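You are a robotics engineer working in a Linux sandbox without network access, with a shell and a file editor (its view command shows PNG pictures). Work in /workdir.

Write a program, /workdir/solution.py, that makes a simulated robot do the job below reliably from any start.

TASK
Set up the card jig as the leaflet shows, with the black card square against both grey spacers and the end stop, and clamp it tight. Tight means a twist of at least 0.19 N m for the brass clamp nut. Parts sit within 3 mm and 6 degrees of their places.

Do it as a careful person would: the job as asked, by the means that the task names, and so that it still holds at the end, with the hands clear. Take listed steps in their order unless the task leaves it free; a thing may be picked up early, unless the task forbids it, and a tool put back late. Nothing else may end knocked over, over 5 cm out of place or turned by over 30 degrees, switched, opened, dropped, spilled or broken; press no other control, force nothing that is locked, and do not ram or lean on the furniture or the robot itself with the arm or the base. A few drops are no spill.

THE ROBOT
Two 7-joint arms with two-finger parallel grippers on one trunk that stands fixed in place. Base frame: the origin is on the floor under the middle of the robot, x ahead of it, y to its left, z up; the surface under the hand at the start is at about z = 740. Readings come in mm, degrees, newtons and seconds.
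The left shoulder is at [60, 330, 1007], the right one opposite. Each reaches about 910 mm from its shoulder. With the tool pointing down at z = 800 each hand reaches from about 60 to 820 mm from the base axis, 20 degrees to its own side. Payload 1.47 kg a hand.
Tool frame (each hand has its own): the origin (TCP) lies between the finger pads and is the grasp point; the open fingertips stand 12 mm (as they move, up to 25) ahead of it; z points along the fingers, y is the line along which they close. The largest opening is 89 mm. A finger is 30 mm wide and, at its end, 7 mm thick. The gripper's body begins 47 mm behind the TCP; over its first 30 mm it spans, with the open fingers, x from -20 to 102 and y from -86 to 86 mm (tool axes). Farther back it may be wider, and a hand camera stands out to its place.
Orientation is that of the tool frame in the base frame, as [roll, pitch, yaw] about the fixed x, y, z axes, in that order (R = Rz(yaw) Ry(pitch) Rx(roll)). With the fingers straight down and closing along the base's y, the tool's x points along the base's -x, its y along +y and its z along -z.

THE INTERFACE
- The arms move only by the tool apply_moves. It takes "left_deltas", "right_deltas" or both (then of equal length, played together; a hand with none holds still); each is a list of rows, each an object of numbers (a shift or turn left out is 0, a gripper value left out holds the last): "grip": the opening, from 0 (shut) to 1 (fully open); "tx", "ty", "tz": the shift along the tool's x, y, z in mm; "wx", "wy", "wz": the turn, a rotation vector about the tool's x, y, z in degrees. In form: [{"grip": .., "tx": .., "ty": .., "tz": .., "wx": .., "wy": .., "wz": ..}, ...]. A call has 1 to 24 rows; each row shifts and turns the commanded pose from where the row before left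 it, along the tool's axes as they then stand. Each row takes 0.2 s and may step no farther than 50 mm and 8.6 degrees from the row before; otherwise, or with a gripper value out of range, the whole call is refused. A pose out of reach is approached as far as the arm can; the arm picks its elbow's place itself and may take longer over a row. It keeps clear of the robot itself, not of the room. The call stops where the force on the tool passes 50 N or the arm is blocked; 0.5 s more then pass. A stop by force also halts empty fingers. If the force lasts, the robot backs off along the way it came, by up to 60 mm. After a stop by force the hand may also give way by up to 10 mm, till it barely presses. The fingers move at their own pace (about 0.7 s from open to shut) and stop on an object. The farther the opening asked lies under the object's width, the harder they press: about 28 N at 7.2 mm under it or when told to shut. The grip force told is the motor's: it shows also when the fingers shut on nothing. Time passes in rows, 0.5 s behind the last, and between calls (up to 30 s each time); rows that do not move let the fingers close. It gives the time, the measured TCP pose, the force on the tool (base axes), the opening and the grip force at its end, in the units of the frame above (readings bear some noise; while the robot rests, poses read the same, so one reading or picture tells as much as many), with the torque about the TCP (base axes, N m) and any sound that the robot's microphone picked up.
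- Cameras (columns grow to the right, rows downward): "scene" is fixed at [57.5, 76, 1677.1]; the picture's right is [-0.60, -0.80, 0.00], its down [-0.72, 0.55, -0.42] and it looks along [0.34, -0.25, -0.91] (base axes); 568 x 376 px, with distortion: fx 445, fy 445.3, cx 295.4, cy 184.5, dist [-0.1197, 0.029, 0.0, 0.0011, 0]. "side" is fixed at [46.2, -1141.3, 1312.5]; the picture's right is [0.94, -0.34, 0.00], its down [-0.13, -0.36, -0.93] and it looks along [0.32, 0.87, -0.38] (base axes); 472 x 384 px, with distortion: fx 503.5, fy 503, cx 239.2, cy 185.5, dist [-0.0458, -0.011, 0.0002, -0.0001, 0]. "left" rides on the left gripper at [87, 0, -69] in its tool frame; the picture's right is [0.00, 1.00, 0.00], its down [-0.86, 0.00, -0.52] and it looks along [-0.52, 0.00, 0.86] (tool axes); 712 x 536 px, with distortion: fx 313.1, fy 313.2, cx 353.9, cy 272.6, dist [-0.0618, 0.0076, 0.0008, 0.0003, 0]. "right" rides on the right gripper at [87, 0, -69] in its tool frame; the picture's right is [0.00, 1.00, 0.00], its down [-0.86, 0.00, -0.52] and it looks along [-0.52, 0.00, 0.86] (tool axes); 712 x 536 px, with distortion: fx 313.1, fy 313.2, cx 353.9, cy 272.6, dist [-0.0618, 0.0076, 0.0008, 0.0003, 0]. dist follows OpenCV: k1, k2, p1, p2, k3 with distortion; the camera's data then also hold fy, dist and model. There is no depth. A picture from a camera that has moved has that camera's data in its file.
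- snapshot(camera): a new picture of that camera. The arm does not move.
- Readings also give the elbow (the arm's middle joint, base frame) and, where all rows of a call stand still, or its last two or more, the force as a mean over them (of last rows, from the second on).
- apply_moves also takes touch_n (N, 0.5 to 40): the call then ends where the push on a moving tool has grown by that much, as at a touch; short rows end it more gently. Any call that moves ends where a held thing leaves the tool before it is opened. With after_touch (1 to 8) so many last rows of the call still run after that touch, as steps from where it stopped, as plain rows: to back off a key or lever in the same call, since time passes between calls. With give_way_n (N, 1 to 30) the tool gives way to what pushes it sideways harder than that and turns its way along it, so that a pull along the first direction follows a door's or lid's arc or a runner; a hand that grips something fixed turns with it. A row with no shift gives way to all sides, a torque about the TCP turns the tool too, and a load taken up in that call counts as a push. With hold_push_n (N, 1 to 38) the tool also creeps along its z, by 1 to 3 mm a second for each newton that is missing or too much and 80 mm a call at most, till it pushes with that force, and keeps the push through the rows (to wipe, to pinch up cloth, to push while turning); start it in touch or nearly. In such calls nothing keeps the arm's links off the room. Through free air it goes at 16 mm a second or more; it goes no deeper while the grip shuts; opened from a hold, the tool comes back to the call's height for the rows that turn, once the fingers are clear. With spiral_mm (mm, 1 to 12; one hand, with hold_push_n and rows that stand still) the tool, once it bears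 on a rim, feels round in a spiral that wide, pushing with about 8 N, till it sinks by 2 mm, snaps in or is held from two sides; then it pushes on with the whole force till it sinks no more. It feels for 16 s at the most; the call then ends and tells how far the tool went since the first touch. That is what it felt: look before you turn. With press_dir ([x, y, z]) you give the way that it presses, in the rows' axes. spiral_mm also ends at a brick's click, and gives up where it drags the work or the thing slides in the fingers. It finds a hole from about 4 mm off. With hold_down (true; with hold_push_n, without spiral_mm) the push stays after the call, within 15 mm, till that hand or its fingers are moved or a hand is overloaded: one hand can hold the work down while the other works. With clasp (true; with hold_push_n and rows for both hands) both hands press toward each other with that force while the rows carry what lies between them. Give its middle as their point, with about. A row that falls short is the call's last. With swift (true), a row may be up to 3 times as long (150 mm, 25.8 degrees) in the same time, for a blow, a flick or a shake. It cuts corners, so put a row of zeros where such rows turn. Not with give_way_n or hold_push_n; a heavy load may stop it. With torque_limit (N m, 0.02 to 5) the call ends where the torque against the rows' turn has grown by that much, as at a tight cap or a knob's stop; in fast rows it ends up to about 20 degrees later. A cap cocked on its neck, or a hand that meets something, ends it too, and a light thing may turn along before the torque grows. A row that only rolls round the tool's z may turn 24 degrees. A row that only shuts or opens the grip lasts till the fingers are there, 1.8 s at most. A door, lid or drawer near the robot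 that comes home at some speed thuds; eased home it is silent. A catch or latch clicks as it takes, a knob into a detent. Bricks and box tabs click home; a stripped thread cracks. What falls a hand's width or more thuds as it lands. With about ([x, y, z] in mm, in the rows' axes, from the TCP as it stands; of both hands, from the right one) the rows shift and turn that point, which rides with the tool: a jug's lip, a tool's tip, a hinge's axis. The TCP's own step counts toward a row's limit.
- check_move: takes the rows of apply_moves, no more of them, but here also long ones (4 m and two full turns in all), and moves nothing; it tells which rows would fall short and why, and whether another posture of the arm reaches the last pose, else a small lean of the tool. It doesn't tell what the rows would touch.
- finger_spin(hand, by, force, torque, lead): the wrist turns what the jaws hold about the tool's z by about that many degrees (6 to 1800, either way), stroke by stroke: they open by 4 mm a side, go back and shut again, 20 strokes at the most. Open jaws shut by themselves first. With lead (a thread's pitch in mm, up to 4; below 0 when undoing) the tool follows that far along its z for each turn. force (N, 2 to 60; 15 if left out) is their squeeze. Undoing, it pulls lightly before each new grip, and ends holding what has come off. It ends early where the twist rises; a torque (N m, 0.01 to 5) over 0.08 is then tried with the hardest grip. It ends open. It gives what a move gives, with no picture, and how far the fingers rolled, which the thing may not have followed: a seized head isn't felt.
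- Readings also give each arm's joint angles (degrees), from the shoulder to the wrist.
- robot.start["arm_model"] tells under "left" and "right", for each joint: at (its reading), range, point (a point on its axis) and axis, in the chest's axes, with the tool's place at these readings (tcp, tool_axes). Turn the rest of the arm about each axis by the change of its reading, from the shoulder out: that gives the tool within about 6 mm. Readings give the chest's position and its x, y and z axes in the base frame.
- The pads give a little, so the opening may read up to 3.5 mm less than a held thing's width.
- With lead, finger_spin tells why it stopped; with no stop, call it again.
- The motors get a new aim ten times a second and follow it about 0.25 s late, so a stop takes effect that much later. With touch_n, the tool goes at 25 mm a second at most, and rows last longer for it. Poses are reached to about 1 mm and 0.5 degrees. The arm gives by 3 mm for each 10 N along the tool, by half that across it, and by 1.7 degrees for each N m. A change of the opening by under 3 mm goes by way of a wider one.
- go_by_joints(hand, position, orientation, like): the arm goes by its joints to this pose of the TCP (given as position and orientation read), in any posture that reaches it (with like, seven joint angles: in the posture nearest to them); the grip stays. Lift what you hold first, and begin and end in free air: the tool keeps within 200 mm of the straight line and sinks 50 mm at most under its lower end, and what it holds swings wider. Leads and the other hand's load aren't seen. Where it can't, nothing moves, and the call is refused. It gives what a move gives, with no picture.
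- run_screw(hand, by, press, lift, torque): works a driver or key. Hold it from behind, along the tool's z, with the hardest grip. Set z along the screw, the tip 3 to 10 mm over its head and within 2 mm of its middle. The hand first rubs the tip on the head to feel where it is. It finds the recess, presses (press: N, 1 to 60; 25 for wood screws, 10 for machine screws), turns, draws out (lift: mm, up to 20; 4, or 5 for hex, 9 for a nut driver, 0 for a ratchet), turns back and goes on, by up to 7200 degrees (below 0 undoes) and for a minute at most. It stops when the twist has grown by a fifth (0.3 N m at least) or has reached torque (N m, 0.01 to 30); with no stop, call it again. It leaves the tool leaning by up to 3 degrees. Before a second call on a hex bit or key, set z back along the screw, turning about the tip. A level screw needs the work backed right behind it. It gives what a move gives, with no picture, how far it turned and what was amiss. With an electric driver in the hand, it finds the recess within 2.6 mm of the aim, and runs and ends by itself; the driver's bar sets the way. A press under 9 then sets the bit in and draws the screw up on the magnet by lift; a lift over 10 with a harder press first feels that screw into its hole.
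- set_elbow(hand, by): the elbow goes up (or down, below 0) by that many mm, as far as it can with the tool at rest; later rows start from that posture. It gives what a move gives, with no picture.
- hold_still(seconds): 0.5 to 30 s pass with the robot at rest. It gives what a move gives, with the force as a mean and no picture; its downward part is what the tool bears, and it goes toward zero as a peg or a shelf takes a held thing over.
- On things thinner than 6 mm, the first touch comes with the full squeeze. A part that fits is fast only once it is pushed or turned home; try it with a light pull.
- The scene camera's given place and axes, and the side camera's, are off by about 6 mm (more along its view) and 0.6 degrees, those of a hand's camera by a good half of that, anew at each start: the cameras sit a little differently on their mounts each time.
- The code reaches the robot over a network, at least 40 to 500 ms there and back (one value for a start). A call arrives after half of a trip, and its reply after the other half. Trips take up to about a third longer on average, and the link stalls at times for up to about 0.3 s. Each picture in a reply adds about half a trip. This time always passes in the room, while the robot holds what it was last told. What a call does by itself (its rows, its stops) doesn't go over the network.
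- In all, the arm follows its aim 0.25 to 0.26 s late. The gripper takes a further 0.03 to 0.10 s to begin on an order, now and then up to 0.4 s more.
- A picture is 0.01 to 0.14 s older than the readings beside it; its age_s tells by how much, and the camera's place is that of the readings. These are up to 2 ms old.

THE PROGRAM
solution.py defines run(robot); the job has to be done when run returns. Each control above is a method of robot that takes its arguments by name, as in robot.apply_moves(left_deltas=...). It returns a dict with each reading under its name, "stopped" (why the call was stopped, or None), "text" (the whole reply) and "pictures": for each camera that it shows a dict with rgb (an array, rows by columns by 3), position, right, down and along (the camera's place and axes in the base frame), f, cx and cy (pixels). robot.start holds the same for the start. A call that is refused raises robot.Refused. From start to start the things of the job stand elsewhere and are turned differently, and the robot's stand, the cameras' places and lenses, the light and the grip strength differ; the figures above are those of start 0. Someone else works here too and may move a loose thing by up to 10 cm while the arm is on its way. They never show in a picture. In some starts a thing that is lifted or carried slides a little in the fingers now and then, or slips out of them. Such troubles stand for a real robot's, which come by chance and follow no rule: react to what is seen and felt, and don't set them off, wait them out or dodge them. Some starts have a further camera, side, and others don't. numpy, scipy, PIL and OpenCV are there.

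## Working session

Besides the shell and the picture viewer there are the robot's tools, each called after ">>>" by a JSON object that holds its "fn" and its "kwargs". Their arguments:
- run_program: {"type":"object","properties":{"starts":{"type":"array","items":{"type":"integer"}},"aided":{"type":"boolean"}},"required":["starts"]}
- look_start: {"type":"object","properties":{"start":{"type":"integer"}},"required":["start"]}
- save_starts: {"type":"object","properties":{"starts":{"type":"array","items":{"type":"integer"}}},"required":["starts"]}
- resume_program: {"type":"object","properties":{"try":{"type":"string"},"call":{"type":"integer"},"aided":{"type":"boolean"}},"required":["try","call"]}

Start 0 reads:
time_s: 0.0
left_position: [435.7, 155.8, 1019.6]
left_orientation: [180.0, 0.0, 180.0]
left_contact_force: [-0.3, -0.1, 0.8]
left_moment: [0.03, -0.01, -0.01]
left_width: 88.8
left_grasp_force: 0.1
left_joint angles: [39.7, -12.6, -13.5, 121.2, -3.1, 71.1, -152.5]
left_elbow: [57.0, 347.1, 1301.5]
right_position: [404.4, -225.2, 1052.0]
right_orientation: [180.0, 0.0, -180.0]
right_contact_force: [0.2, 0.1, 0.2]
right_moment: [-0.01, -0.01, 0.0]
right_width: 88.8
right_grasp_force: 0.0
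right_joint angles: [77.4, -36.8, -45.0, 124.3, -25.3, 84.2, -138.6]
right_elbow: [65.2, -481.9, 1264.4]
chest position: [0.1, 0.0, 1006.9]
chest axes: [[1.0, -0.0002, 0.0], [0.0002, 1.0, 0.0], [0.0, 0.0, 1.0]]
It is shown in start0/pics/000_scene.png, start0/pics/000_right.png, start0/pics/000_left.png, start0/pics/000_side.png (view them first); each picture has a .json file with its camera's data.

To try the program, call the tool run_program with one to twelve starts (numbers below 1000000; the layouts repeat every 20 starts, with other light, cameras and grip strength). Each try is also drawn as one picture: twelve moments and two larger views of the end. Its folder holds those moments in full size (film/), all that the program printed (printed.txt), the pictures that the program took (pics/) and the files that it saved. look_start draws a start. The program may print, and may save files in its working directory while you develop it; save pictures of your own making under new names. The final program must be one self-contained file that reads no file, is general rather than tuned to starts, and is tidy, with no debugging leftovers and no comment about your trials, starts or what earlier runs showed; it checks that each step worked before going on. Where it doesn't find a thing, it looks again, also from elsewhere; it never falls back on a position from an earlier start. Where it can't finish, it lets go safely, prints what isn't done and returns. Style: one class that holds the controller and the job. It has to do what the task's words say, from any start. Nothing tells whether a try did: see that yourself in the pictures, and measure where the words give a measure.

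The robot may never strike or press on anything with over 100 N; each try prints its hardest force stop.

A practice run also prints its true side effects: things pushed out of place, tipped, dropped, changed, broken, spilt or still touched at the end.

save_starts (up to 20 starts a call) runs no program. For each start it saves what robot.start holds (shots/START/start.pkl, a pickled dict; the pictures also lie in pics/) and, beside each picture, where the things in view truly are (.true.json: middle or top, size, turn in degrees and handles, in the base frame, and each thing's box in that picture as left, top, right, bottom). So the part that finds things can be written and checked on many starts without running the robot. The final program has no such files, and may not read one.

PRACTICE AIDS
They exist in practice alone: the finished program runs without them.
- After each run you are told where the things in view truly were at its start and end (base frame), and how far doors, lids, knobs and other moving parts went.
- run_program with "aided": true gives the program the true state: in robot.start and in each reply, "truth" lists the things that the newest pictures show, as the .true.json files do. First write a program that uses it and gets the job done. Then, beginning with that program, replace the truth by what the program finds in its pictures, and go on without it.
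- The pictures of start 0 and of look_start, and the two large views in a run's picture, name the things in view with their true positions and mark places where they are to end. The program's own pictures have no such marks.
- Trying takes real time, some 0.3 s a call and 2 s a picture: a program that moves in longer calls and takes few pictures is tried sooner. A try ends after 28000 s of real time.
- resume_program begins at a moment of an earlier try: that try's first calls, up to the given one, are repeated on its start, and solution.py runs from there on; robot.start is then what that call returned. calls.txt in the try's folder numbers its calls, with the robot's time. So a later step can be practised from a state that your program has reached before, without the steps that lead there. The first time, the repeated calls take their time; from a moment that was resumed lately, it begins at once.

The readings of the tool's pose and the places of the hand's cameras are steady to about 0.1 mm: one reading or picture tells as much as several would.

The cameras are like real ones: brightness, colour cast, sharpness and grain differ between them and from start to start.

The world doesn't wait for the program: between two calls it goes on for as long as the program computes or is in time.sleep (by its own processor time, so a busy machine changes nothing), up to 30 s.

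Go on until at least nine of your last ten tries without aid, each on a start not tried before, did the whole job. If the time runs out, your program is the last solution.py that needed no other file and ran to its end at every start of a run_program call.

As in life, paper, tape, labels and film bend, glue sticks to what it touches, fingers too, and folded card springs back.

```bash
cd /workdir; ls -laR . | head -50; cat start0/pics/*.json; nproc; free -g; python -c "import cv2, numpy, scipy; print(cv2.__version__, numpy.__version__, scipy.__version__)"; pip list 2>/dev/null
```

```text
.:
total 16
drwxr-xr-x  4 agent agent 4096 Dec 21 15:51 .
drwxr-xr-x 22 root  root  4096 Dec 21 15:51 ..
drwxr-xr-x  2 agent agent 4096 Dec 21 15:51 pics
drwxr-xr-x  3 agent agent 4096 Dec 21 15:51 start0

./pics:
total 8
drwxr-xr-x 2 agent agent 4096 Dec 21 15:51 .
drwxr-xr-x 4 agent agent 4096 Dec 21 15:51 ..

./start0:
total 12
drwxr-xr-x 3 agent agent 4096 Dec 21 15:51 .
drwxr-xr-x 4 agent agent 4096 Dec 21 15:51 ..
drwxr-xr-x 2 agent agent 4096 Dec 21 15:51 pics

./start0/pics:
total 1616
drwxr-xr-x 2 agent agent   4096 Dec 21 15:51 .
drwxr-xr-x 3 agent agent   4096 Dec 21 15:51 ..
-rw-r--r-- 1 agent agent    271 Jan  1  1970 000_left.json
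-rw-r--r-- 1 agent agent 476817 Jan  1  1970 000_left.png
-rw-r--r-- 1 agent agent    273 Jan  1  1970 000_right.json
-rw-r--r-- 1 agent agent 520457 Jan  1  1970 000_right.png
-rw-r--r-- 1 agent agent    267 Jan  1  1970 000_scene.json
-rw-r--r-- 1 agent agent 324605 Jan  1  1970 000_scene.png
-rw-r--r-- 1 agent agent    276 Jan  1  1970 000_side.json
-rw-r--r-- 1 agent agent 295083 Jan  1  1970 000_side.png
{"position": [349.3, 156.0, 1089.2], "right": [0.0023, 1.0, 0.001], "down": [0.8563, -0.0025, 0.5166], "along": [0.5166, -0.0002, -0.8563], "f": 313.1, "cx": 353.9, "cy": 272.6, "fy": 313.2, "dist": [-0.0618, 0.0076, 0.0008, 0.0003, 0], "model": "radial", "age_s": 0.038}{"position": [317.1, -226.2, 1121.6], "right": [0.0029, 1.0, 0.0009], "down": [0.8558, -0.0029, 0.5173], "along": [0.5173, -0.0008, -0.8558], "f": 313.1, "cx": 353.9, "cy": 272.6, "fy": 313.2, "dist": [-0.0618, 0.0076, 0.0008, 0.0003, 0], "model": "radial", "age_s": 0.047}{"position": [57.5, 76.0, 1677.1], "right": [-0.6018, -0.7986, 0.0], "down": [-0.7247, 0.5461, -0.4202], "along": [0.3355, -0.2529, -0.9075], "f": 445.0, "cx": 295.4, "cy": 184.5, "fy": 445.3, "dist": [-0.1197, 0.029, 0.0, 0.0011, 0], "model": "radial", "age_s": 0.1}{"position": [46.2, -1141.3, 1312.5], "right": [0.9393, -0.3432, 0.0], "down": [-0.1298, -0.3552, -0.9257], "along": [0.3177, 0.8695, -0.3782], "f": 503.5, "cx": 239.2, "cy": 185.5, "fy": 503.0, "dist": [-0.0458, -0.011, 0.0002, -0.0001, 0], "model": "radial", "age_s": 0.072}2
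               total        used        free      shared  buff/cache   available
Mem:               3           0           3           0           0           3
Swap:              0           0           0
4.12.0 2.3.5 1.16.1
```

View /workdir/start0/pics/000_scene.png

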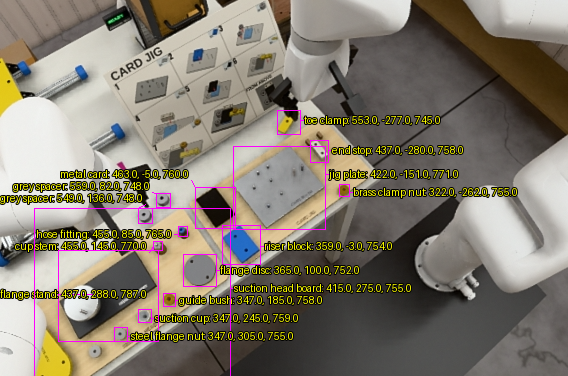

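View /workdir/start0/pics/000_right.png

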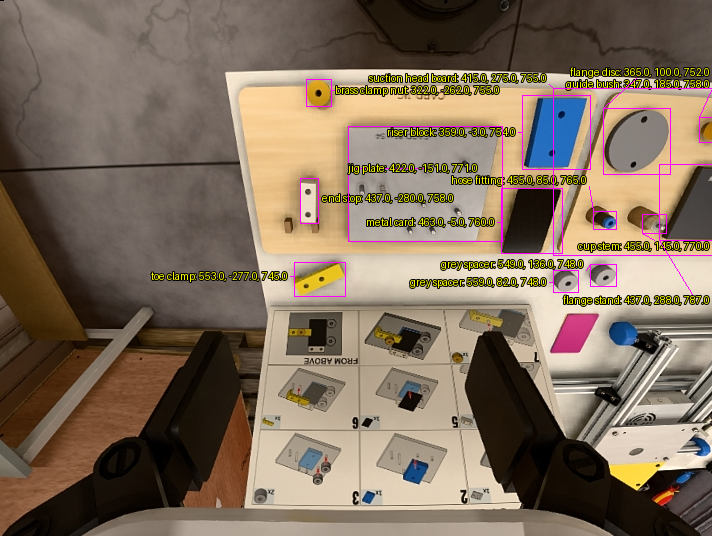

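View /workdir/start0/pics/000_left.png

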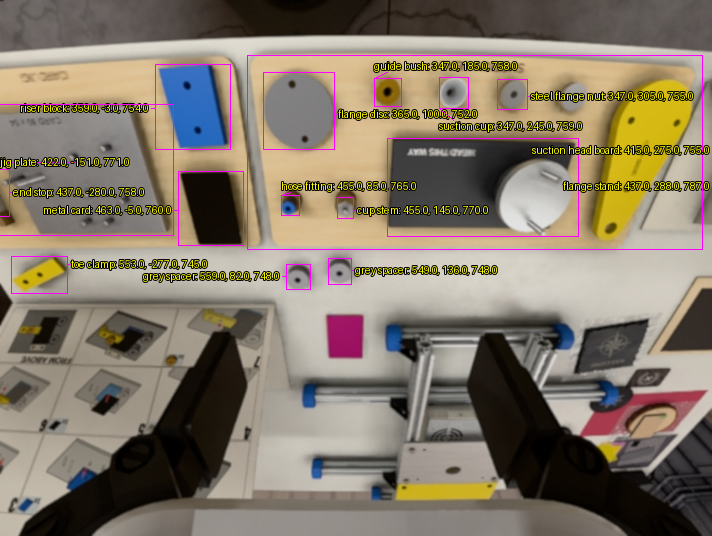

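View /workdir/start0/pics/000_side.png

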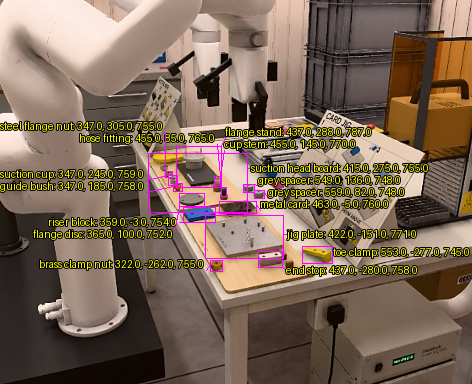

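>>> {"fn": "save_starts", "kwargs": {"starts": [0,1,2,3,4,5,6,7,8,9,10,11,12,13,14,15,16,17,18,19]}}

```text
shots/0: start.pkl, pics/000_scene.true.json, pics/000_right.true.json, pics/000_left.true.json, pics/000_side.true.json
shots/1: start.pkl, pics/000_scene.true.json, pics/000_right.true.json, pics/000_left.true.json, pics/000_side.true.json
shots/2: start.pkl, pics/000_scene.true.json, pics/000_right.true.json, pics/000_left.true.json, pics/000_side.true.json
shots/3: start.pkl, pics/000_scene.true.json, pics/000_right.true.json, pics/000_left.true.json, pics/000_side.true.json
shots/4: start.pkl, pics/000_scene.true.json, pics/000_right.true.json, pics/000_left.true.json, pics/000_side.true.json
shots/5: start.pkl, pics/000_scene.true.json, pics/000_right.true.json, pics/000_left.true.json, pics/000_side.true.json
shots/6: start.pkl, pics/000_scene.true.json, pics/000_right.true.json, pics/000_left.true.json, pics/000_side.true.json
shots/7: start.pkl, pics/000_scene.true.json, pics/000_right.true.json, pics/000_left.true.json, pics/000_side.true.json
shots/8: start.pkl, pics/000_scene.true.json, pics/000_right.true.json, pics/000_left.true.json, pics/000_side.true.json
shots/9: start.pkl, pics/000_scene.true.json, pics/000_right.true.json, pics/000_left.true.json, pics/000_side.true.json
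shots/10: start.pkl, pics/000_scene.true.json, pics/000_right.true.json, pics/000_left.true.json, pics/000_side.true.json
shots/11: start.pkl, pics/000_scene.true.json, pics/000_right.true.json, pics/000_left.true.json, pics/000_side.true.json
shots/12: start.pkl, pics/000_scene.true.json, pics/000_right.true.json, pics/000_left.true.json, pics/000_side.true.json
shots/13: start.pkl, pics/000_scene.true.json, pics/000_right.true.json, pics/000_left.true.json, pics/000_side.true.json
shots/14: start.pkl, pics/000_scene.true.json, pics/000_right.true.json, pics/000_left.true.json, pics/000_side.true.json
shots/15: start.pkl, pics/000_scene.true.json, pics/000_right.true.json, pics/000_left.true.json, pics/000_side.true.json
shots/16: start.pkl, pics/000_scene.true.json, pics/000_right.true.json, pics/000_left.true.json, pics/000_side.true.json
shots/17: start.pkl, pics/000_scene.true.json, pics/000_right.true.json, pics/000_left.true.json, pics/000_side.true.json
shots/18: start.pkl, pics/000_scene.true.json, pics/000_right.true.json, pics/000_left.true.json, pics/000_side.true.json
shots/19: start.pkl, pics/000_scene.true.json, pics/000_right.true.json, pics/000_left.true.json, pics/000_side.true.json
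```

```bash
cd /workdir; ls -R shots/0; cat shots/0/pics/000_right.true.json; python -c "
import pickle
d=pickle.load(open('shots/0/start.pkl','rb'))
for k,v in d.items():
    if k=='pictures':
        for c,p in v.items(): print(c,{a:(b if a!='rgb' else b.shape) for a,b in p.items()})
    else: print(k,v)
"
```

```text
shots/0:
pics
start.pkl

shots/0/pics:
000_left.json
000_left.png
000_left.true.json
000_right.json
000_right.png
000_right.true.json
000_scene.json
000_scene.png
000_scene.true.json
000_side.json
000_side.png
000_side.true.json
{"time_s": 0.0, "things": [{"name": "riser block", "centre": [359.0, -3.0, 754.0], "size": [48.0, 72.0, 12.0], "yaw": -88.0, "tilt": 0, "foot_top_z": [748.0, 760.0], "box": [522, 95, 590, 169]}, {"name": "end stop", "centre": [437.0, -280.0, 758.0], "size": [48.0, 18.0, 20.0], "yaw": 176.0, "tilt": 0, "foot_top_z": [748.0, 768.0], "box": [300, 178, 318, 223]}, {"name": "grey spacer", "centre": [549.0, 136.0, 748.0], "size": [29.0, 28.0, 16.0], "yaw": 4.0, "tilt": 0, "foot_top_z": [740.0, 756.0], "box": [590, 264, 616, 286]}, {"name": "grey spacer", "centre": [559.0, 82.0, 748.0], "size": [29.0, 28.0, 16.0], "yaw": 3.0, "tilt": 0, "foot_top_z": [740.0, 756.0], "box": [553, 270, 578, 292]}, {"name": "metal card", "centre": [463.0, -5.0, 760.0], "size": [54.0, 86.0, 1.0], "yaw": -90.0, "tilt": 0, "foot_top_z": [760.0, 761.0], "box": [501, 188, 562, 253]}, {"name": "toe clamp", "centre": [553.0, -277.0, 745.0], "size": [69.0, 22.0, 21.0], "yaw": -69.0, "tilt": 12, "foot_top_z": [727.0, 762.0], "box": [294, 262, 345, 296]}, {"name": "brass clamp nut", "centre": [322.0, -262.0, 755.0], "size": [24.0, 23.0, 14.0], "yaw": 23.0, "tilt": 0, "foot_top_z": [748.0, 762.0], "box": [306, 79, 331, 106]}, {"name": "cup stem", "centre": [455.0, 145.0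, 770.0], "size": [16.0, 18.0, 43.0], "yaw": -90.0, "tilt": 0, "foot_top_z": [749.0, 792.0], "box": [642, 214, 666, 233]}, {"name": "hose fitting", "centre": [455.0, 85.0, 765.0], "size": [16.0, 16.0, 29.0], "yaw": -90.0, "tilt": 0, "foot_top_z": [751.0, 780.0], "box": [593, 211, 616, 229]}, {"name": "guide bush", "centre": [347.0, 185.0, 758.0], "size": [23.0, 22.0, 20.0], "yaw": -90.0, "tilt": 0, "foot_top_z": [748.0, 768.0], "box": [699, 117, 723, 142]}, {"name": "flange disc", "centre": [365.0, 100.0, 752.0], "size": [68.0, 68.0, 8.0], "yaw": -80.0, "tilt": 0, "foot_top_z": [748.0, 756.0], "box": [603, 108, 670, 174]}, {"name": "suction cup", "centre": [347.0, 245.0, 759.0], "size": [25.0, 25.0, 22.0], "yaw": -90.0, "tilt": 0, "foot_top_z": [748.0, 770.0]}, {"name": "flange stand", "centre": [437.0, 288.0, 787.0], "size": [190.0, 96.0, 78.0], "yaw": -90.0, "tilt": 0, "foot_top_z": [748.0, 826.0], "box": [659, 164, 726, 240]}, {"name": "suction head board", "centre": [415.0, 275.0, 755.0], "size": [440.0, 200.0, 30.0], "yaw": -90.0, "tilt": 0, "foot_top_z": [740.0, 770.0], "box": [553, 88, 727, 255]}, {"name": "jig plate", "centre": [422.0, -151.0, 771.0], "size": [165.0, 135.0, 46.0], "yaw": -90.0, "tilt": 0, "foot_top_z": [748.0, 794.0], "box": [348, 126, 502, 241]}, {"name": "steel flange nut", "centre": [347.0, 305.0, 755.0], "size": [24.0, 23.0, 14.0], "yaw": -90.0, "tilt": 0, "foot_top_z": [748.0, 762.0]}]}stopped None
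text time_s: 0.0
left_position: [435.7, 155.8, 1019.6]
left_orientation: [180.0, 0.0, 180.0]
left_contact_force: [-0.3, -0.1, 0.8]
left_moment: [0.03, -0.01, -0.01]
left_width: 88.8
left_grasp_force: 0.1
left_joint angles: [39.7, -12.6, -13.5, 121.2, -3.1, 71.1, -152.5]
left_elbow: [57.0, 347.1, 1301.5]
right_position: [404.4, -225.2, 1052.0]
right_orientation: [180.0, 0.0, -180.0]
right_contact_force: [0.2, 0.1, 0.2]
right_moment: [-0.01, -0.01, 0.0]
right_width: 88.8
right_grasp_force: 0.0
right_joint angles: [77.4, -36.8, -45.0, 124.3, -25.3, 84.2, -138.6]
right_elbow: [65.2, -481.9, 1264.4]
chest position: [0.1, 0.0, 1006.9]
chest axes: [[1.0, -0.0002, 0.0], [0.0002, 1.0, 0.0], [0.0, 0.0, 1.0]]
time_s 0.0
left_position [435.7, 155.8, 1019.6]
left_orientation [180.0, 0.0, 180.0]
left_contact_force [-0.3, -0.1, 0.8]
left_moment [0.03, -0.01, -0.01]
left_width 88.8
left_grasp_force 0.1
left_joint angles [39.7, -12.6, -13.5, 121.2, -3.1, 71.1, -152.5]
left_elbow [57.0, 347.1, 1301.5]
right_position [404.4, -225.2, 1052.0]
right_orientation [180.0, 0.0, -180.0]
right_contact_force [0.2, 0.1, 0.2]
right_moment [-0.01, -0.01, 0.0]
right_width 88.8
right_grasp_force 0.0
right_joint angles [77.4, -36.8, -45.0, 124.3, -25.3, 84.2, -138.6]
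right_elbow [65.2, -481.9, 1264.4]
chest position [0.1, 0.0, 1006.9]
chest axes [[1.0, -0.0002, 0.0], [0.0002, 1.0, 0.0], [0.0, 0.0, 1.0]]
scene {'position': array([  57.5,   76. , 1677.1]), 'right': array([-0.6018, -0.7986,  0.    ]), 'down': array([-0.7247,  0.5461, -0.4202]), 'along': array([ 0.3355, -0.2529, -0.9075]), 'f': 445.0, 'cx': 295.4, 'cy': 184.5, 'fy': 445.3, 'dist': array([-0.1197,  0.029 ,  0.    ,  0.0011,  0.    ]), 'model': 'radial', 'age_s': 0.1, 'rgb': (376, 568, 3)}
right {'position': array([ 317.1, -226.2, 1121.6]), 'right': array([2.9e-03, 1.0e+00, 9.0e-04]), 'down': array([ 0.8558, -0.0029,  0.5173]), 'along': array([ 5.173e-01, -8.000e-04, -8.558e-01]), 'f': 313.1, 'cx': 353.9, 'cy': 272.6, 'fy': 313.2, 'dist': array([-0.0618,  0.0076,  0.0008,  0.0003,  0.    ]), 'model': 'radial', 'age_s': 0.047, 'rgb': (536, 712, 3)}
left {'position': array([ 349.3,  156. , 1089.2]), 'right': array([0.0023, 1.    , 0.001 ]), 'down': array([ 0.8563, -0.0025,  0.5166]), 'along': array([ 5.166e-01, -2.000e-04, -8.563e-01]), 'f': 313.1, 'cx': 353.9, 'cy': 272.6, 'fy': 313.2, 'dist': array([-0.0618,  0.0076,  0.0008,  0.0003,  0.    ]), 'model': 'radial', 'age_s': 0.038, 'rgb': (536, 712, 3)}
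side {'position': array([   46.2, -1141.3,  1312.5]), 'right': array([ 0.9393, -0.3432,  0.    ]), 'down': array([-0.1298, -0.3552, -0.9257]), 'along': array([ 0.3177,  0.8695, -0.3782]), 'f': 503.5, 'cx': 239.2, 'cy': 185.5, 'fy': 503.0, 'dist': array([-0.0458, -0.011 ,  0.0002, -0.0001,  0.    ]), 'model': 'radial', 'age_s': 0.072, 'rgb': (384, 472, 3)}
arm_model {'left': {'at': [39.74, -12.65, -13.54, 121.23, -3.11, 71.11, -152.48], 'range': [[-175.0, 175.0], [-116.0, 118.0], [-175.0, 175.0], [-3.0, 181.0], [-175.0, 175.0], [-95.0, 178.0], [-175.0, 175.0]], 'point': [[60.0, 330.0, 0.0], [60.0, 330.0, 0.0], [10.7, 371.0, 285.9], [56.8, 348.6, 297.1], [368.4, 191.0, 259.4], [368.4, 191.0, 259.4], [435.7, 155.9, 162.4]], 'axis': [[0.0, 0.0, -1.0], [0.6393, 0.769, 0.0], [0.1684, -0.14, -0.9757], [0.4459, 0.8936, -0.0512], [-0.839, 0.4372, 0.3238], [0.4621, 0.8868, 0.0], [0.0001, 0.0, 1.0]], 'slides': [False, False, False, False, False, False, False], 'tcp': [435.7, 155.9, 12.6], 'tool_axes': [[-1.0, 0.0002, 0.0001], [0.0002, 1.0, 0.0], [-0.0001, 0.0, -1.0]]}, 'right': {'at': [77.37, -36.84, -45.04, 124.32, -25.29, 84.16, -138.56], 'range': [[-175.0, 175.0], [-116.0, 118.0], [-175.0, 175.0], [-3.0, 181.0], [-175.0, 175.0], [-95.0, 178.0], [-175.0, 175.0]], 'point': [[60.0, -330.0, 0.0], [60.0, -330.0, 0.0], [21.6, -501.4, 234.5], [64.3, -480.6, 256.7], [347.1, -275.3, 291.7], [347.1, -275.3, 291.7], [404.2, -225.1, 194.8]], 'axis': [[0.0, 0.0, 1.0], [-0.9758, 0.2186, 0.0], [-0.1311, -0.5851, 0.8003], [-0.5657, 0.7071, 0.4243], [0.7463, 0.6579, -0.1014], [-0.6613, 0.7501, -0.0008], [0.0008, -0.0003, -1.0]], 'slides': [False, False, False, False, False, False, False], 'tcp': [404.3, -225.2, 45.0], 'tool_axes': [[-1.0, 0.0006, -0.0008], [0.0006, 1.0, -0.0003], [0.0008, -0.0003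, -1.0]]}}
```

```bash
cd /workdir; mkdir -p dev; cat > dev/tab.py <<'E'
import pickle, json, glob
for s in range(20):
    d=pickle.load(open(f'shots/{s}/start.pkl','rb'))
    T={}
    for f in glob.glob(f'shots/{s}/pics/*.true.json'):
        for t in json.load(open(f))['things']:
            T[(t['name'],tuple(t['centre']))]=t
    print('== start',s,list(d['pictures']),d['left_position'],d['right_position'],d['chest position'],d['chest axes'][0])
    for k,t in sorted(T.items()):
        if t['name'] in ('jig plate','riser block','end stop','grey spacer','metal card','toe clamp','brass clamp nut') or s<0:
            print('   ',t['name'],t['centre'],t['size'],t['yaw'],t['tilt'],t['foot_top_z'])
    print('    other:',[ (t['name'],t['centre'][:2]) for k,t in sorted(T.items()) if t['name'] not in ('jig plate','riser block','end stop','grey spacer','metal card','toe clamp','brass clamp nut')])
E
python dev/tab.py
```

```text
== start 0 ['scene', 'right', 'left', 'side'] [435.7, 155.8, 1019.6] [404.4, -225.2, 1052.0] [0.1, 0.0, 1006.9] [1.0, -0.0002, 0.0]
    brass clamp nut [322.0, -262.0, 755.0] [24.0, 23.0, 14.0] 23.0 0 [748.0, 762.0]
    end stop [437.0, -280.0, 758.0] [48.0, 18.0, 20.0] 176.0 0 [748.0, 768.0]
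    grey spacer [549.0, 136.0, 748.0] [29.0, 28.0, 16.0] 4.0 0 [740.0, 756.0]
    grey spacer [559.0, 82.0, 748.0] [29.0, 28.0, 16.0] 3.0 0 [740.0, 756.0]
    jig plate [422.0, -151.0, 771.0] [165.0, 135.0, 46.0] -90.0 0 [748.0, 794.0]
    metal card [463.0, -5.0, 760.0] [54.0, 86.0, 1.0] -90.0 0 [760.0, 761.0]
    riser block [359.0, -3.0, 754.0] [48.0, 72.0, 12.0] -88.0 0 [748.0, 760.0]
    toe clamp [553.0, -277.0, 745.0] [69.0, 22.0, 21.0] -69.0 12 [727.0, 762.0]
    other: [('cup stem', [455.0, 145.0]), ('flange disc', [365.0, 100.0]), ('flange stand', [437.0, 288.0]), ('guide bush', [347.0, 185.0]), ('hose fitting', [455.0, 85.0]), ('steel flange nut', [347.0, 305.0]), ('suction cup', [347.0, 245.0]), ('suction head board', [415.0, 275.0])]
== start 1 ['scene', 'right', 'left', 'side'] [427.6, 177.5, 1077.8] [432.4, -165.3, 1074.4] [0.0, 0.1, 1007.1] [1.0, -0.0002, 0.0]
    brass clamp nut [427.0, -106.0, 755.0] [24.0, 23.0, 14.0] -163.0 0 [748.0, 762.0]
    end stop [501.0, -269.0, 758.0] [48.0, 18.0, 20.0] -89.0 0 [748.0, 768.0]
    grey spacer [666.0, 128.0, 748.0] [29.0, 28.0, 16.0] -30.0 0 [740.0, 756.0]
    grey spacer [670.0, 232.0, 748.0] [29.0, 28.0, 16.0] 58.0 0 [740.0, 756.0]
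    jig plate [522.0, -101.0, 771.0] [165.0, 135.0, 46.0] -90.0 0 [748.0, 794.0]
    metal card [563.0, 45.0, 760.0] [54.0, 86.0, 1.0] -90.0 0 [760.0, 761.0]
    riser block [459.0, 47.0, 754.0] [48.0, 72.0, 12.0] -88.0 0 [748.0, 760.0]
    toe clamp [570.0, -251.0, 759.0] [69.0, 22.0, 21.0] -90.0 0 [749.0, 770.0]
    other: [('card jig board', [515.0, -105.0]), ('cup stem', [555.0, 195.0]), ('flange disc', [465.0, 150.0]), ('guide bush', [447.0, 235.0]), ('hose fitting', [555.0, 135.0]), ('steel flange nut', [447.0, 355.0]), ('suction cup', [447.0, 295.0]), ('suction head board', [515.0, 325.0])]
== start 2 ['scene', 'right', 'left', 'side'] [423.6, 186.1, 1040.8] [437.4, -150.8, 1045.8] [-0.2, -0.2, 1007.0] [1.0, -0.0002, 0.0]
    brass clamp nut [281.0, -212.0, 755.0] [24.0, 23.0, 14.0] -155.0 0 [748.0, 762.0]
    end stop [376.0, -200.0, 758.0] [48.0, 18.0, 20.0] 107.0 0 [748.0, 768.0]
    grey spacer [499.0, 278.0, 748.0] [29.0, 28.0, 16.0] 1.0 0 [740.0, 756.0]
    grey spacer [510.0, 188.0, 748.0] [29.0, 28.0, 16.0] -137.0 0 [740.0, 756.0]
    jig plate [372.0, -51.0, 771.0] [165.0, 135.0, 46.0] -90.0 0 [748.0, 794.0]
    metal card [414.0, 94.0, 762.0] [54.0, 86.0, 1.0] -91.0 3 [759.0, 764.0]
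    riser block [480.0, 91.0, 752.0] [48.0, 72.0, 12.0] 18.0 10 [740.0, 763.0]
    toe clamp [489.0, -186.0, 745.0] [69.0, 22.0, 21.0] -83.0 12 [727.0, 762.0]
    other: [('card jig board', [365.0, -55.0]), ('card jig leaflet', [630.0, -59.0]), ('cup stem', [405.0, 245.0]), ('flange disc', [315.0, 200.0]), ('flange stand', [387.0, 388.0]), ('guide bush', [297.0, 285.0]), ('hose fitting', [405.0, 185.0]), ('suction cup', [297.0, 345.0])]
== start 3 ['scene', 'right', 'left', 'side'] [390.8, 247.9, 1054.2] [449.9, -108.7, 1003.9] [-0.1, -0.1, 1007.2] [1.0, -0.0002, 0.0]
    brass clamp nut [485.0, -202.0, 747.0] [24.0, 23.0, 14.0] 127.0 0 [740.0, 754.0]
    end stop [309.0, -193.0, 758.0] [48.0, 18.0, 20.0] 165.0 0 [748.0, 768.0]
    grey spacer [500.0, 195.0, 748.0] [29.0, 28.0, 16.0] -1.0 0 [740.0, 756.0]
    grey spacer [503.0, 243.0, 748.0] [29.0, 28.0, 16.0] -10.0 0 [740.0, 756.0]
    jig plate [372.0, -51.0, 771.0] [165.0, 135.0, 46.0] -90.0 0 [748.0, 794.0]
    metal card [413.0, 95.0, 760.0] [54.0, 86.0, 1.0] -90.0 0 [760.0, 761.0]
    riser block [309.0, 97.0, 754.0] [48.0, 72.0, 12.0] -88.0 0 [748.0, 760.0]
    toe clamp [399.0, -181.0, 759.0] [69.0, 22.0, 21.0] 148.0 1 [748.0, 770.0]
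    other: [('card jig board', [365.0, -55.0]), ('card jig leaflet', [635.0, -55.0]), ('cup stem', [405.0, 245.0]), ('flange disc', [315.0, 200.0]), ('flange stand', [387.0, 388.0]), ('guide bush', [297.0, 285.0]), ('hose fitting', [405.0, 185.0]), ('suction cup', [297.0, 345.0])]
== start 4 ['scene', 'right', 'left', 'side'] [381.4, 89.3, 1061.6] [406.8, -220.5, 1084.7] [0.1, 0.2, 1006.9] [1.0, -0.0002, 0.0]
    brass clamp nut [283.0, -284.0, 755.0] [24.0, 23.0, 14.0] -14.0 0 [748.0, 762.0]
    end stop [336.0, -269.0, 758.0] [48.0, 18.0, 20.0] 150.0 0 [748.0, 768.0]
    grey spacer [512.0, 137.0, 748.0] [29.0, 28.0, 16.0] 18.0 0 [740.0, 756.0]
    grey spacer [515.0, 62.0, 748.0] [29.0, 28.0, 16.0] 13.0 0 [740.0, 756.0]
    jig plate [372.0, -151.0, 771.0] [165.0, 135.0, 46.0] -90.0 0 [748.0, 794.0]
    metal card [413.0, -5.0, 760.0] [54.0, 86.0, 1.0] -90.0 0 [760.0, 761.0]
    riser block [339.0, -8.0, 754.0] [48.0, 72.0, 12.0] -170.0 0 [748.0, 760.0]
    toe clamp [508.0, -257.0, 745.0] [69.0, 22.0, 21.0] -104.0 12 [727.0, 762.0]
    other: [('card jig board', [365.0, -155.0]), ('card jig leaflet', [648.0, -161.0]), ('cup stem', [405.0, 145.0]), ('flange disc', [315.0, 100.0]), ('flange stand', [387.0, 288.0]), ('guide bush', [297.0, 185.0]), ('hose fitting', [405.0, 85.0]), ('suction cup', [297.0, 245.0])]
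== start 5 ['scene', 'right', 'left', 'side'] [449.8, 304.8, 1037.3] [380.8, -92.2, 1063.7] [-0.1, -0.2, 1007.0] [1.0, -0.0002, 0.0]
    brass clamp nut [316.0, -79.0, 755.0] [24.0, 23.0, 14.0] 112.0 0 [748.0, 762.0]
    end stop [421.0, -159.0, 758.0] [48.0, 18.0, 20.0] 139.0 0 [748.0, 768.0]
    grey spacer [568.0, 230.0, 748.0] [29.0, 28.0, 16.0] 10.0 0 [740.0, 756.0]
    grey spacer [570.0, 294.0, 748.0] [29.0, 28.0, 16.0] 20.0 0 [740.0, 756.0]
    jig plate [423.0, -1.0, 771.0] [165.0, 135.0, 46.0] -90.0 0 [748.0, 794.0]
    metal card [463.0, 145.0, 760.0] [54.0, 86.0, 1.0] -90.0 0 [760.0, 761.0]
    riser block [377.0, 141.0, 754.0] [48.0, 72.0, 12.0] 49.0 0 [748.0, 760.0]
    toe clamp [553.0, -118.0, 745.0] [69.0, 22.0, 21.0] 125.0 12 [727.0, 762.0]
    other: [('card jig board', [415.0, -5.0]), ('cup stem', [455.0, 295.0]), ('flange disc', [365.0, 250.0]), ('flange stand', [437.0, 438.0]), ('guide bush', [347.0, 335.0]), ('hose fitting', [455.0, 235.0]), ('suction cup', [347.0, 395.0]), ('suction head board', [415.0, 425.0])]
== start 6 ['scene', 'right', 'left', 'side'] [449.2, 265.3, 1037.6] [433.0, -163.3, 1039.3] [0.0, 0.1, 1007.2] [1.0, -0.0002, 0.0]
    brass clamp nut [592.0, -153.0, 755.0] [24.0, 23.0, 14.0] -33.0 0 [748.0, 762.0]
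    end stop [524.0, -119.0, 758.0] [48.0, 18.0, 20.0] 145.0 0 [748.0, 768.0]
    grey spacer [656.0, 336.0, 748.0] [29.0, 28.0, 16.0] -143.0 0 [740.0, 756.0]
    grey spacer [666.0, 256.0, 748.0] [29.0, 28.0, 16.0] 176.0 0 [740.0, 756.0]
    jig plate [523.0, -1.0, 771.0] [165.0, 135.0, 46.0] -90.0 0 [748.0, 794.0]
    metal card [563.0, 145.0, 760.0] [54.0, 86.0, 1.0] -90.0 0 [760.0, 761.0]
    riser block [637.0, 49.0, 750.0] [48.0, 72.0, 12.0] 179.0 10 [740.0, 760.0]
    toe clamp [636.0, -63.0, 745.0] [69.0, 22.0, 21.0] -89.0 12 [727.0, 762.0]
    other: [('cup stem', [555.0, 295.0]), ('flange disc', [465.0, 250.0]), ('flange stand', [537.0, 438.0]), ('guide bush', [447.0, 335.0]), ('hose fitting', [555.0, 235.0]), ('steel flange nut', [447.0, 455.0]), ('suction cup', [447.0, 395.0]), ('suction head board', [515.0, 425.0])]
== start 7 ['scene', 'right', 'left', 'side'] [378.1, 102.1, 1064.1] [420.5, -280.6, 1062.6] [-0.1, -0.0, 1007.1] [1.0, -0.0002, 0.0]
    brass clamp nut [366.0, -316.0, 755.0] [24.0, 23.0, 14.0] -52.0 0 [748.0, 762.0]
    end stop [484.0, -273.0, 758.0] [48.0, 18.0, 20.0] -166.0 0 [748.0, 768.0]
    grey spacer [611.0, 67.0, 748.0] [29.0, 28.0, 16.0] -5.0 0 [740.0, 756.0]
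    grey spacer [615.0, 172.0, 748.0] [29.0, 28.0, 16.0] -121.0 0 [740.0, 756.0]
    jig plate [472.0, -151.0, 771.0] [165.0, 135.0, 46.0] -90.0 0 [748.0, 794.0]
    metal card [513.0, -5.0, 760.0] [54.0, 86.0, 1.0] -90.0 0 [760.0, 761.0]
    riser block [409.0, -3.0, 754.0] [48.0, 72.0, 12.0] -88.0 0 [748.0, 760.0]
    toe clamp [601.0, -253.0, 745.0] [69.0, 22.0, 21.0] 108.0 12 [727.0, 762.0]
    other: [('card jig board', [465.0, -155.0]), ('cup stem', [505.0, 145.0]), ('flange disc', [415.0, 100.0]), ('guide bush', [397.0, 185.0]), ('hose fitting', [505.0, 85.0]), ('steel flange nut', [397.0, 305.0]), ('suction cup', [397.0, 245.0]), ('suction head board', [465.0, 275.0])]
== start 8 ['scene', 'right', 'left', 'side'] [426.7, 178.9, 1024.4] [422.1, -190.1, 1019.4] [0.2, 0.0, 1007.0] [1.0, -0.0002, 0.0]
    brass clamp nut [502.0, -144.0, 747.0] [24.0, 23.0, 14.0] -141.0 0 [740.0, 754.0]
    end stop [387.0, -254.0, 758.0] [48.0, 18.0, 20.0] -12.0 0 [748.0, 768.0]
    grey spacer [507.0, 98.0, 748.0] [29.0, 28.0, 16.0] -153.0 0 [740.0, 756.0]
    grey spacer [520.0, 265.0, 748.0] [29.0, 28.0, 16.0] 127.0 0 [740.0, 756.0]
    jig plate [372.0, -101.0, 771.0] [165.0, 135.0, 46.0] -90.0 0 [748.0, 794.0]
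    metal card [413.0, 45.0, 760.0] [54.0, 86.0, 1.0] -90.0 0 [760.0, 761.0]
    riser block [309.0, 47.0, 754.0] [48.0, 72.0, 12.0] -88.0 0 [748.0, 760.0]
    toe clamp [469.0, -268.0, 749.0] [69.0, 22.0, 21.0] 125.0 19 [728.0, 770.0]
    other: [('card jig board', [365.0, -105.0]), ('card jig leaflet', [635.0, -105.0]), ('cup stem', [405.0, 195.0]), ('flange disc', [315.0, 150.0]), ('flange stand', [387.0, 338.0]), ('guide bush', [297.0, 235.0]), ('hose fitting', [405.0, 135.0]), ('suction cup', [297.0, 295.0])]
== start 9 ['scene', 'right', 'left', 'side'] [438.0, 149.5, 1051.1] [491.6, -194.8, 985.6] [-0.1, 0.1, 1006.9] [1.0, -0.0002, 0.0]
    brass clamp nut [268.0, -108.0, 755.0] [24.0, 23.0, 14.0] -158.0 0 [748.0, 762.0]
    end stop [268.0, -268.0, 758.0] [48.0, 18.0, 20.0] 85.0 0 [748.0, 768.0]
    grey spacer [500.0, 80.0, 748.0] [29.0, 28.0, 16.0] -22.0 0 [740.0, 756.0]
    grey spacer [513.0, 130.0, 748.0] [29.0, 28.0, 16.0] 4.0 0 [740.0, 756.0]
    jig plate [372.0, -101.0, 771.0] [165.0, 135.0, 46.0] -90.0 0 [748.0, 794.0]
    metal card [413.0, 45.0, 760.0] [54.0, 86.0, 1.0] -90.0 0 [760.0, 761.0]
    riser block [340.0, 48.0, 754.0] [48.0, 72.0, 12.0] 14.0 0 [748.0, 760.0]
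    toe clamp [330.0, -245.0, 753.0] [69.0, 22.0, 21.0] 51.0 12 [735.0, 770.0]
    other: [('amber laser shield', [822.0, -125.0]), ('card jig board', [365.0, -105.0]), ('card jig leaflet', [635.0, -105.0]), ('cup stem', [405.0, 195.0]), ('flange disc', [315.0, 150.0]), ('guide bush', [297.0, 235.0]), ('hose fitting', [405.0, 135.0]), ('suction cup', [297.0, 295.0])]
== start 10 ['scene', 'right', 'left', 'side'] [293.5, 655.3, 1004.5] [384.8, -73.6, 1073.5] [-0.2, 0.1, 1007.0] [1.0, -0.0002, 0.0]
    brass clamp nut [378.0, 18.0, 755.0] [24.0, 23.0, 14.0] -176.0 0 [748.0, 762.0]
    end stop [446.0, -209.0, 758.0] [48.0, 18.0, 20.0] 68.0 0 [748.0, 768.0]
    grey spacer [607.0, 318.0, 748.0] [29.0, 28.0, 16.0] -147.0 0 [740.0, 756.0]
    grey spacer [615.0, 201.0, 748.0] [29.0, 28.0, 16.0] -89.0 0 [740.0, 756.0]
    jig plate [472.0, -51.0, 771.0] [165.0, 135.0, 46.0] -90.0 0 [748.0, 794.0]
    metal card [513.0, 95.0, 760.0] [54.0, 86.0, 1.0] -90.0 0 [760.0, 761.0]
    riser block [409.0, 97.0, 754.0] [48.0, 72.0, 12.0] -88.0 0 [748.0, 760.0]
    toe clamp [539.0, -206.0, 759.0] [69.0, 22.0, 21.0] -18.0 2 [748.0, 771.0]
    other: [('card jig board', [465.0, -55.0]), ('card jig leaflet', [709.0, -59.0]), ('flange stand', [487.0, 388.0]), ('steel flange nut', [397.0, 405.0]), ('steel flange nut', [397.0, 465.0]), ('suction arm', [462.0, 553.0]), ('suction cup', [397.0, 345.0]), ('suction head leaflet', [457.0, 786.0])]
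== start 11 ['scene', 'right', 'left', 'side'] [463.2, 372.7, 995.0] [383.9, -77.0, 1073.7] [0.1, 0.1, 1006.9] [1.0, -0.0002, 0.0]
    brass clamp nut [320.0, 21.0, 755.0] [24.0, 23.0, 14.0] -40.0 0 [748.0, 762.0]
    end stop [360.0, -145.0, 758.0] [48.0, 18.0, 20.0] 125.0 0 [748.0, 768.0]
    grey spacer [558.0, 433.0, 748.0] [29.0, 28.0, 16.0] -117.0 0 [740.0, 756.0]
    grey spacer [562.0, 238.0, 748.0] [29.0, 28.0, 16.0] 131.0 0 [740.0, 756.0]
    metal card [463.0, 145.0, 760.0] [54.0, 86.0, 1.0] -90.0 0 [760.0, 761.0]
    riser block [544.0, 86.0, 751.0] [48.0, 72.0, 12.0] 83.0 7 [740.0, 761.0]
    toe clamp [537.0, -145.0, 745.0] [69.0, 22.0, 21.0] 82.0 12 [727.0, 762.0]
    other: [('cup stem', [455.0, 295.0]), ('flange disc', [365.0, 250.0]), ('flange stand', [437.0, 438.0]), ('guide bush', [347.0, 335.0]), ('hose fitting', [455.0, 235.0]), ('steel flange nut', [347.0, 455.0]), ('steel flange nut', [347.0, 515.0]), ('suction cup', [347.0, 395.0]), ('suction head board', [415.0, 425.0])]
== start 12 ['scene', 'right', 'left', 'side'] [452.0, 207.1, 997.0] [420.6, -193.2, 1046.1] [-0.2, -0.0, 1007.1] [1.0, -0.0002, 0.0]
    brass clamp nut [701.0, -56.0, 747.0] [24.0, 23.0, 14.0] -179.0 0 [740.0, 754.0]
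    end stop [488.0, -227.0, 758.0] [48.0, 18.0, 20.0] 135.0 0 [748.0, 768.0]
    grey spacer [702.0, 142.0, 748.0] [29.0, 28.0, 16.0] -10.0 0 [740.0, 756.0]
    grey spacer [710.0, 192.0, 748.0] [29.0, 28.0, 16.0] -14.0 0 [740.0, 756.0]
    metal card [613.0, 45.0, 760.0] [54.0, 86.0, 1.0] -90.0 0 [760.0, 761.0]
    riser block [486.0, 48.0, 754.0] [48.0, 72.0, 12.0] -18.0 0 [748.0, 760.0]
    toe clamp [710.0, -269.0, 751.0] [69.0, 22.0, 21.0] -125.0 90 [740.0, 762.0]
    other: [('cup stem', [605.0, 195.0]), ('flange disc', [515.0, 150.0]), ('flange stand', [587.0, 338.0]), ('guide bush', [497.0, 235.0]), ('hose fitting', [605.0, 135.0]), ('steel flange nut', [497.0, 355.0]), ('steel flange nut', [497.0, 415.0]), ('suction cup', [497.0, 295.0]), ('suction head board', [565.0, 325.0])]
== start 13 ['scene', 'right', 'left', 'side'] [419.8, 195.0, 1061.7] [416.5, -201.7, 1058.2] [0.0, -0.0, 1006.9] [1.0, -0.0002, 0.0]
    brass clamp nut [557.0, -142.0, 747.0] [24.0, 23.0, 14.0] 68.0 0 [740.0, 754.0]
    end stop [403.0, -218.0, 758.0] [48.0, 18.0, 20.0] 16.0 0 [748.0, 768.0]
    grey spacer [551.0, 104.0, 748.0] [29.0, 28.0, 16.0] -154.0 0 [740.0, 756.0]
    grey spacer [561.0, 206.0, 748.0] [29.0, 28.0, 16.0] 17.0 0 [740.0, 756.0]
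    jig plate [422.0, -101.0, 771.0] [165.0, 135.0, 46.0] -90.0 0 [748.0, 794.0]
    metal card [463.0, 45.0, 760.0] [54.0, 86.0, 1.0] -90.0 0 [760.0, 761.0]
    riser block [359.0, 47.0, 754.0] [48.0, 72.0, 12.0] -88.0 0 [748.0, 760.0]
    toe clamp [467.0, -233.0, 759.0] [69.0, 22.0, 21.0] 101.0 0 [749.0, 770.0]
    other: [('card jig board', [415.0, -105.0]), ('cup stem', [455.0, 195.0]), ('flange disc', [365.0, 150.0]), ('flange stand', [437.0, 338.0]), ('guide bush', [347.0, 235.0]), ('hose fitting', [455.0, 135.0]), ('suction cup', [347.0, 295.0]), ('suction head board', [415.0, 325.0])]
== start 14 ['scene', 'right', 'left', 'side'] [370.9, 125.5, 1079.4] [430.1, -243.8, 1074.4] [0.1, 0.2, 1007.0] [1.0, -0.0002, 0.0]
    brass clamp nut [586.0, -257.0, 747.0] [24.0, 23.0, 14.0] 12.0 0 [740.0, 754.0]
    end stop [460.0, -345.0, 758.0] [48.0, 18.0, 20.0] -95.0 0 [748.0, 768.0]
    grey spacer [606.0, 60.0, 748.0] [29.0, 28.0, 16.0] -19.0 0 [740.0, 756.0]
    grey spacer [608.0, 125.0, 748.0] [29.0, 28.0, 16.0] -32.0 0 [740.0, 756.0]
    jig plate [472.0, -201.0, 771.0] [165.0, 135.0, 46.0] -90.0 0 [748.0, 794.0]
    metal card [513.0, -55.0, 760.0] [54.0, 86.0, 1.0] -90.0 0 [760.0, 761.0]
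    riser block [430.0, -50.0, 754.0] [48.0, 72.0, 12.0] 59.0 0 [748.0, 760.0]
    toe clamp [574.0, -345.0, 749.0] [69.0, 22.0, 21.0] -124.0 19 [728.0, 770.0]
    other: [('card jig board', [465.0, -205.0]), ('cup stem', [505.0, 95.0]), ('flange disc', [415.0, 50.0]), ('flange stand', [487.0, 238.0]), ('guide bush', [397.0, 135.0]), ('hose fitting', [505.0, 35.0]), ('steel flange nut', [397.0, 255.0]), ('suction cup', [397.0, 195.0])]
== start 15 ['scene', 'right', 'left', 'side'] [482.4, 235.5, 1009.6] [435.0, -158.1, 1019.9] [-0.1, 0.1, 1007.0] [1.0, -0.0002, 0.0]
    brass clamp nut [425.0, -146.0, 755.0] [24.0, 23.0, 14.0] -1.0 0 [748.0, 762.0]
    end stop [518.0, -252.0, 758.0] [48.0, 18.0, 20.0] 71.0 0 [748.0, 768.0]
    grey spacer [648.0, 227.0, 748.0] [29.0, 28.0, 16.0] 9.0 0 [740.0, 756.0]
    grey spacer [653.0, 102.0, 748.0] [29.0, 28.0, 16.0] 138.0 0 [740.0, 756.0]
    jig plate [522.0, -101.0, 771.0] [165.0, 135.0, 46.0] -90.0 0 [748.0, 794.0]
    metal card [563.0, 45.0, 760.0] [54.0, 86.0, 1.0] -90.0 0 [760.0, 761.0]
    riser block [459.0, 47.0, 754.0] [48.0, 72.0, 12.0] -88.0 0 [748.0, 760.0]
    toe clamp [645.0, -110.0, 745.0] [69.0, 22.0, 21.0] -69.0 12 [727.0, 762.0]
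    other: [('cup stem', [555.0, 195.0]), ('flange disc', [465.0, 150.0]), ('flange stand', [537.0, 338.0]), ('guide bush', [447.0, 235.0]), ('hose fitting', [555.0, 135.0]), ('steel flange nut', [447.0, 355.0]), ('suction cup', [447.0, 295.0]), ('suction head board', [515.0, 325.0])]
== start 16 ['scene', 'right', 'left', 'side'] [422.2, 189.1, 1067.6] [431.8, -165.9, 1023.2] [-0.0, 0.0, 1006.9] [1.0, -0.0002, 0.0]
    brass clamp nut [367.0, -160.0, 755.0] [24.0, 23.0, 14.0] -127.0 0 [748.0, 762.0]
    end stop [460.0, -245.0, 758.0] [48.0, 18.0, 20.0] -95.0 0 [748.0, 768.0]
    grey spacer [604.0, 58.0, 748.0] [29.0, 28.0, 16.0] -88.0 0 [740.0, 756.0]
    grey spacer [618.0, 200.0, 748.0] [29.0, 28.0, 16.0] 168.0 0 [740.0, 756.0]
    jig plate [472.0, -101.0, 771.0] [165.0, 135.0, 46.0] -90.0 0 [748.0, 794.0]
    metal card [513.0, 45.0, 760.0] [54.0, 86.0, 1.0] -90.0 0 [760.0, 761.0]
    riser block [438.0, 40.0, 754.0] [48.0, 72.0, 12.0] -88.0 0 [748.0, 760.0]
    toe clamp [574.0, -270.0, 749.0] [69.0, 22.0, 21.0] 114.0 19 [728.0, 770.0]
    other: [('card jig board', [465.0, -105.0]), ('cup stem', [505.0, 195.0]), ('flange disc', [415.0, 150.0]), ('flange stand', [487.0, 338.0]), ('guide bush', [397.0, 235.0]), ('hose fitting', [505.0, 135.0]), ('suction cup', [397.0, 295.0]), ('suction head board', [465.0, 325.0])]
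== start 17 ['scene', 'right', 'left', 'side'] [460.2, 46.6, 998.0] [401.7, -314.1, 1065.7] [0.1, -0.1, 1007.2] [1.0, -0.0002, 0.0]
    brass clamp nut [407.0, -345.0, 755.0] [24.0, 23.0, 14.0] 75.0 0 [748.0, 762.0]
    end stop [302.0, -329.0, 758.0] [48.0, 18.0, 20.0] 32.0 0 [748.0, 768.0]
    grey spacer [496.0, 57.0, 748.0] [29.0, 28.0, 16.0] -81.0 0 [740.0, 756.0]
    grey spacer [514.0, 183.0, 748.0] [29.0, 28.0, 16.0] -51.0 0 [740.0, 756.0]
    metal card [413.0, -55.0, 760.0] [54.0, 86.0, 1.0] -90.0 0 [760.0, 761.0]
    metal card [618.0, 90.0, 740.0] [54.0, 86.0, 1.0] -90.0 0 [740.0, 741.0]
    metal card [619.0, 91.0, 741.0] [54.0, 86.0, 1.0] -91.0 0 [741.0, 742.0]
    metal card [619.0, 91.0, 742.0] [54.0, 86.0, 1.0] -90.0 0 [742.0, 742.0]
    riser block [309.0, -53.0, 754.0] [48.0, 72.0, 12.0] -88.0 0 [748.0, 760.0]
    toe clamp [483.0, -352.0, 749.0] [69.0, 22.0, 21.0] -158.0 19 [728.0, 770.0]
    other: [('cup stem', [405.0, 95.0]), ('flange disc', [315.0, 50.0]), ('flange stand', [387.0, 238.0]), ('guide bush', [297.0, 135.0]), ('hose fitting', [405.0, 35.0]), ('suction cup', [297.0, 195.0])]
== start 18 ['scene', 'right', 'left', 'side'] [441.6, 138.7, 997.2] [485.2, -222.6, 991.6] [0.0, 0.1, 1006.9] [1.0, -0.0002, 0.0]
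    brass clamp nut [600.0, -319.0, 755.0] [24.0, 23.0, 14.0] 99.0 0 [748.0, 762.0]
    end stop [510.0, -295.0, 758.0] [48.0, 18.0, 20.0] -95.0 0 [748.0, 768.0]
    grey spacer [649.0, 223.0, 748.0] [29.0, 28.0, 16.0] 115.0 0 [740.0, 756.0]
    grey spacer [653.0, 19.0, 748.0] [29.0, 28.0, 16.0] 159.0 0 [740.0, 756.0]
    jig plate [522.0, -151.0, 771.0] [165.0, 135.0, 46.0] -90.0 0 [748.0, 794.0]
    metal card [563.0, -5.0, 760.0] [54.0, 86.0, 1.0] -90.0 0 [760.0, 761.0]
    riser block [451.0, 5.0, 754.0] [48.0, 72.0, 12.0] 79.0 0 [748.0, 760.0]
    toe clamp [639.0, -167.0, 745.0] [69.0, 22.0, 21.0] -97.0 12 [727.0, 762.0]
    other: [('card jig board', [515.0, -155.0]), ('cup stem', [555.0, 145.0]), ('flange disc', [465.0, 100.0]), ('guide bush', [447.0, 185.0]), ('hose fitting', [555.0, 85.0]), ('steel flange nut', [447.0, 305.0]), ('suction cup', [447.0, 245.0]), ('suction head board', [515.0, 275.0])]
== start 19 ['scene', 'right', 'left', 'side'] [434.7, 158.5, 1016.6] [364.8, -142.6, 1081.1] [-0.1, 0.0, 1007.0] [1.0, -0.0002, 0.0]
    brass clamp nut [425.0, -101.0, 755.0] [24.0, 23.0, 14.0] 30.0 0 [748.0, 762.0]
    end stop [527.0, -319.0, 758.0] [48.0, 18.0, 20.0] 99.0 0 [748.0, 768.0]
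    grey spacer [649.0, 235.0, 748.0] [29.0, 28.0, 16.0] 105.0 0 [740.0, 756.0]
    grey spacer [653.0, 63.0, 748.0] [29.0, 28.0, 16.0] 14.0 0 [740.0, 756.0]
    metal card [563.0, -5.0, 760.0] [54.0, 86.0, 1.0] -90.0 0 [760.0, 761.0]
    riser block [447.0, 12.0, 754.0] [48.0, 72.0, 12.0] 90.0 0 [748.0, 760.0]
    toe clamp [627.0, -299.0, 749.0] [69.0, 22.0, 21.0] -164.0 19 [728.0, 770.0]
    other: [('cup stem', [555.0, 145.0]), ('flange disc', [465.0, 100.0]), ('flange stand', [537.0, 288.0]), ('guide bush', [447.0, 185.0]), ('hose fitting', [555.0, 85.0]), ('steel flange nut', [447.0, 305.0]), ('steel flange nut', [447.0, 365.0]), ('suction cup', [447.0, 245.0]), ('suction head board', [515.0, 275.0])]
```

```bash
cd /workdir; cat > dev/mont.py <<'E'
import pickle, numpy as np, cv2
ims=[]
for s in range(20):
    d=pickle.load(open(f'shots/{s}/start.pkl','rb'))
    im=d['pictures']['scene']['rgb'][:,:,::-1].copy()
    im=cv2.resize(im,(568,376))
    cv2.putText(im,str(s),(5,25),0,0.9,(0,0,255),2)
    ims.append(im)
for k in range(2):
    L=ims[k*9:k*9+9]
    cv2.imwrite(f'dev/m{k}.png',np.vstack([np.hstack(L[i*3:i*3+3]) for i in range(3)]))
d=pickle.load(open(f'shots/0/start.pkl','rb'))
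im=d['pictures']['right']['rgb'][:,:,::-1]
cv2.imwrite('dev/a.png',cv2.resize(im[60:520,210:660][::-1,::-1],None,fx=2.6,fy=2.6,interpolation=cv2.INTER_CUBIC))
E
python dev/mont.py
```

```text
(no output)
```

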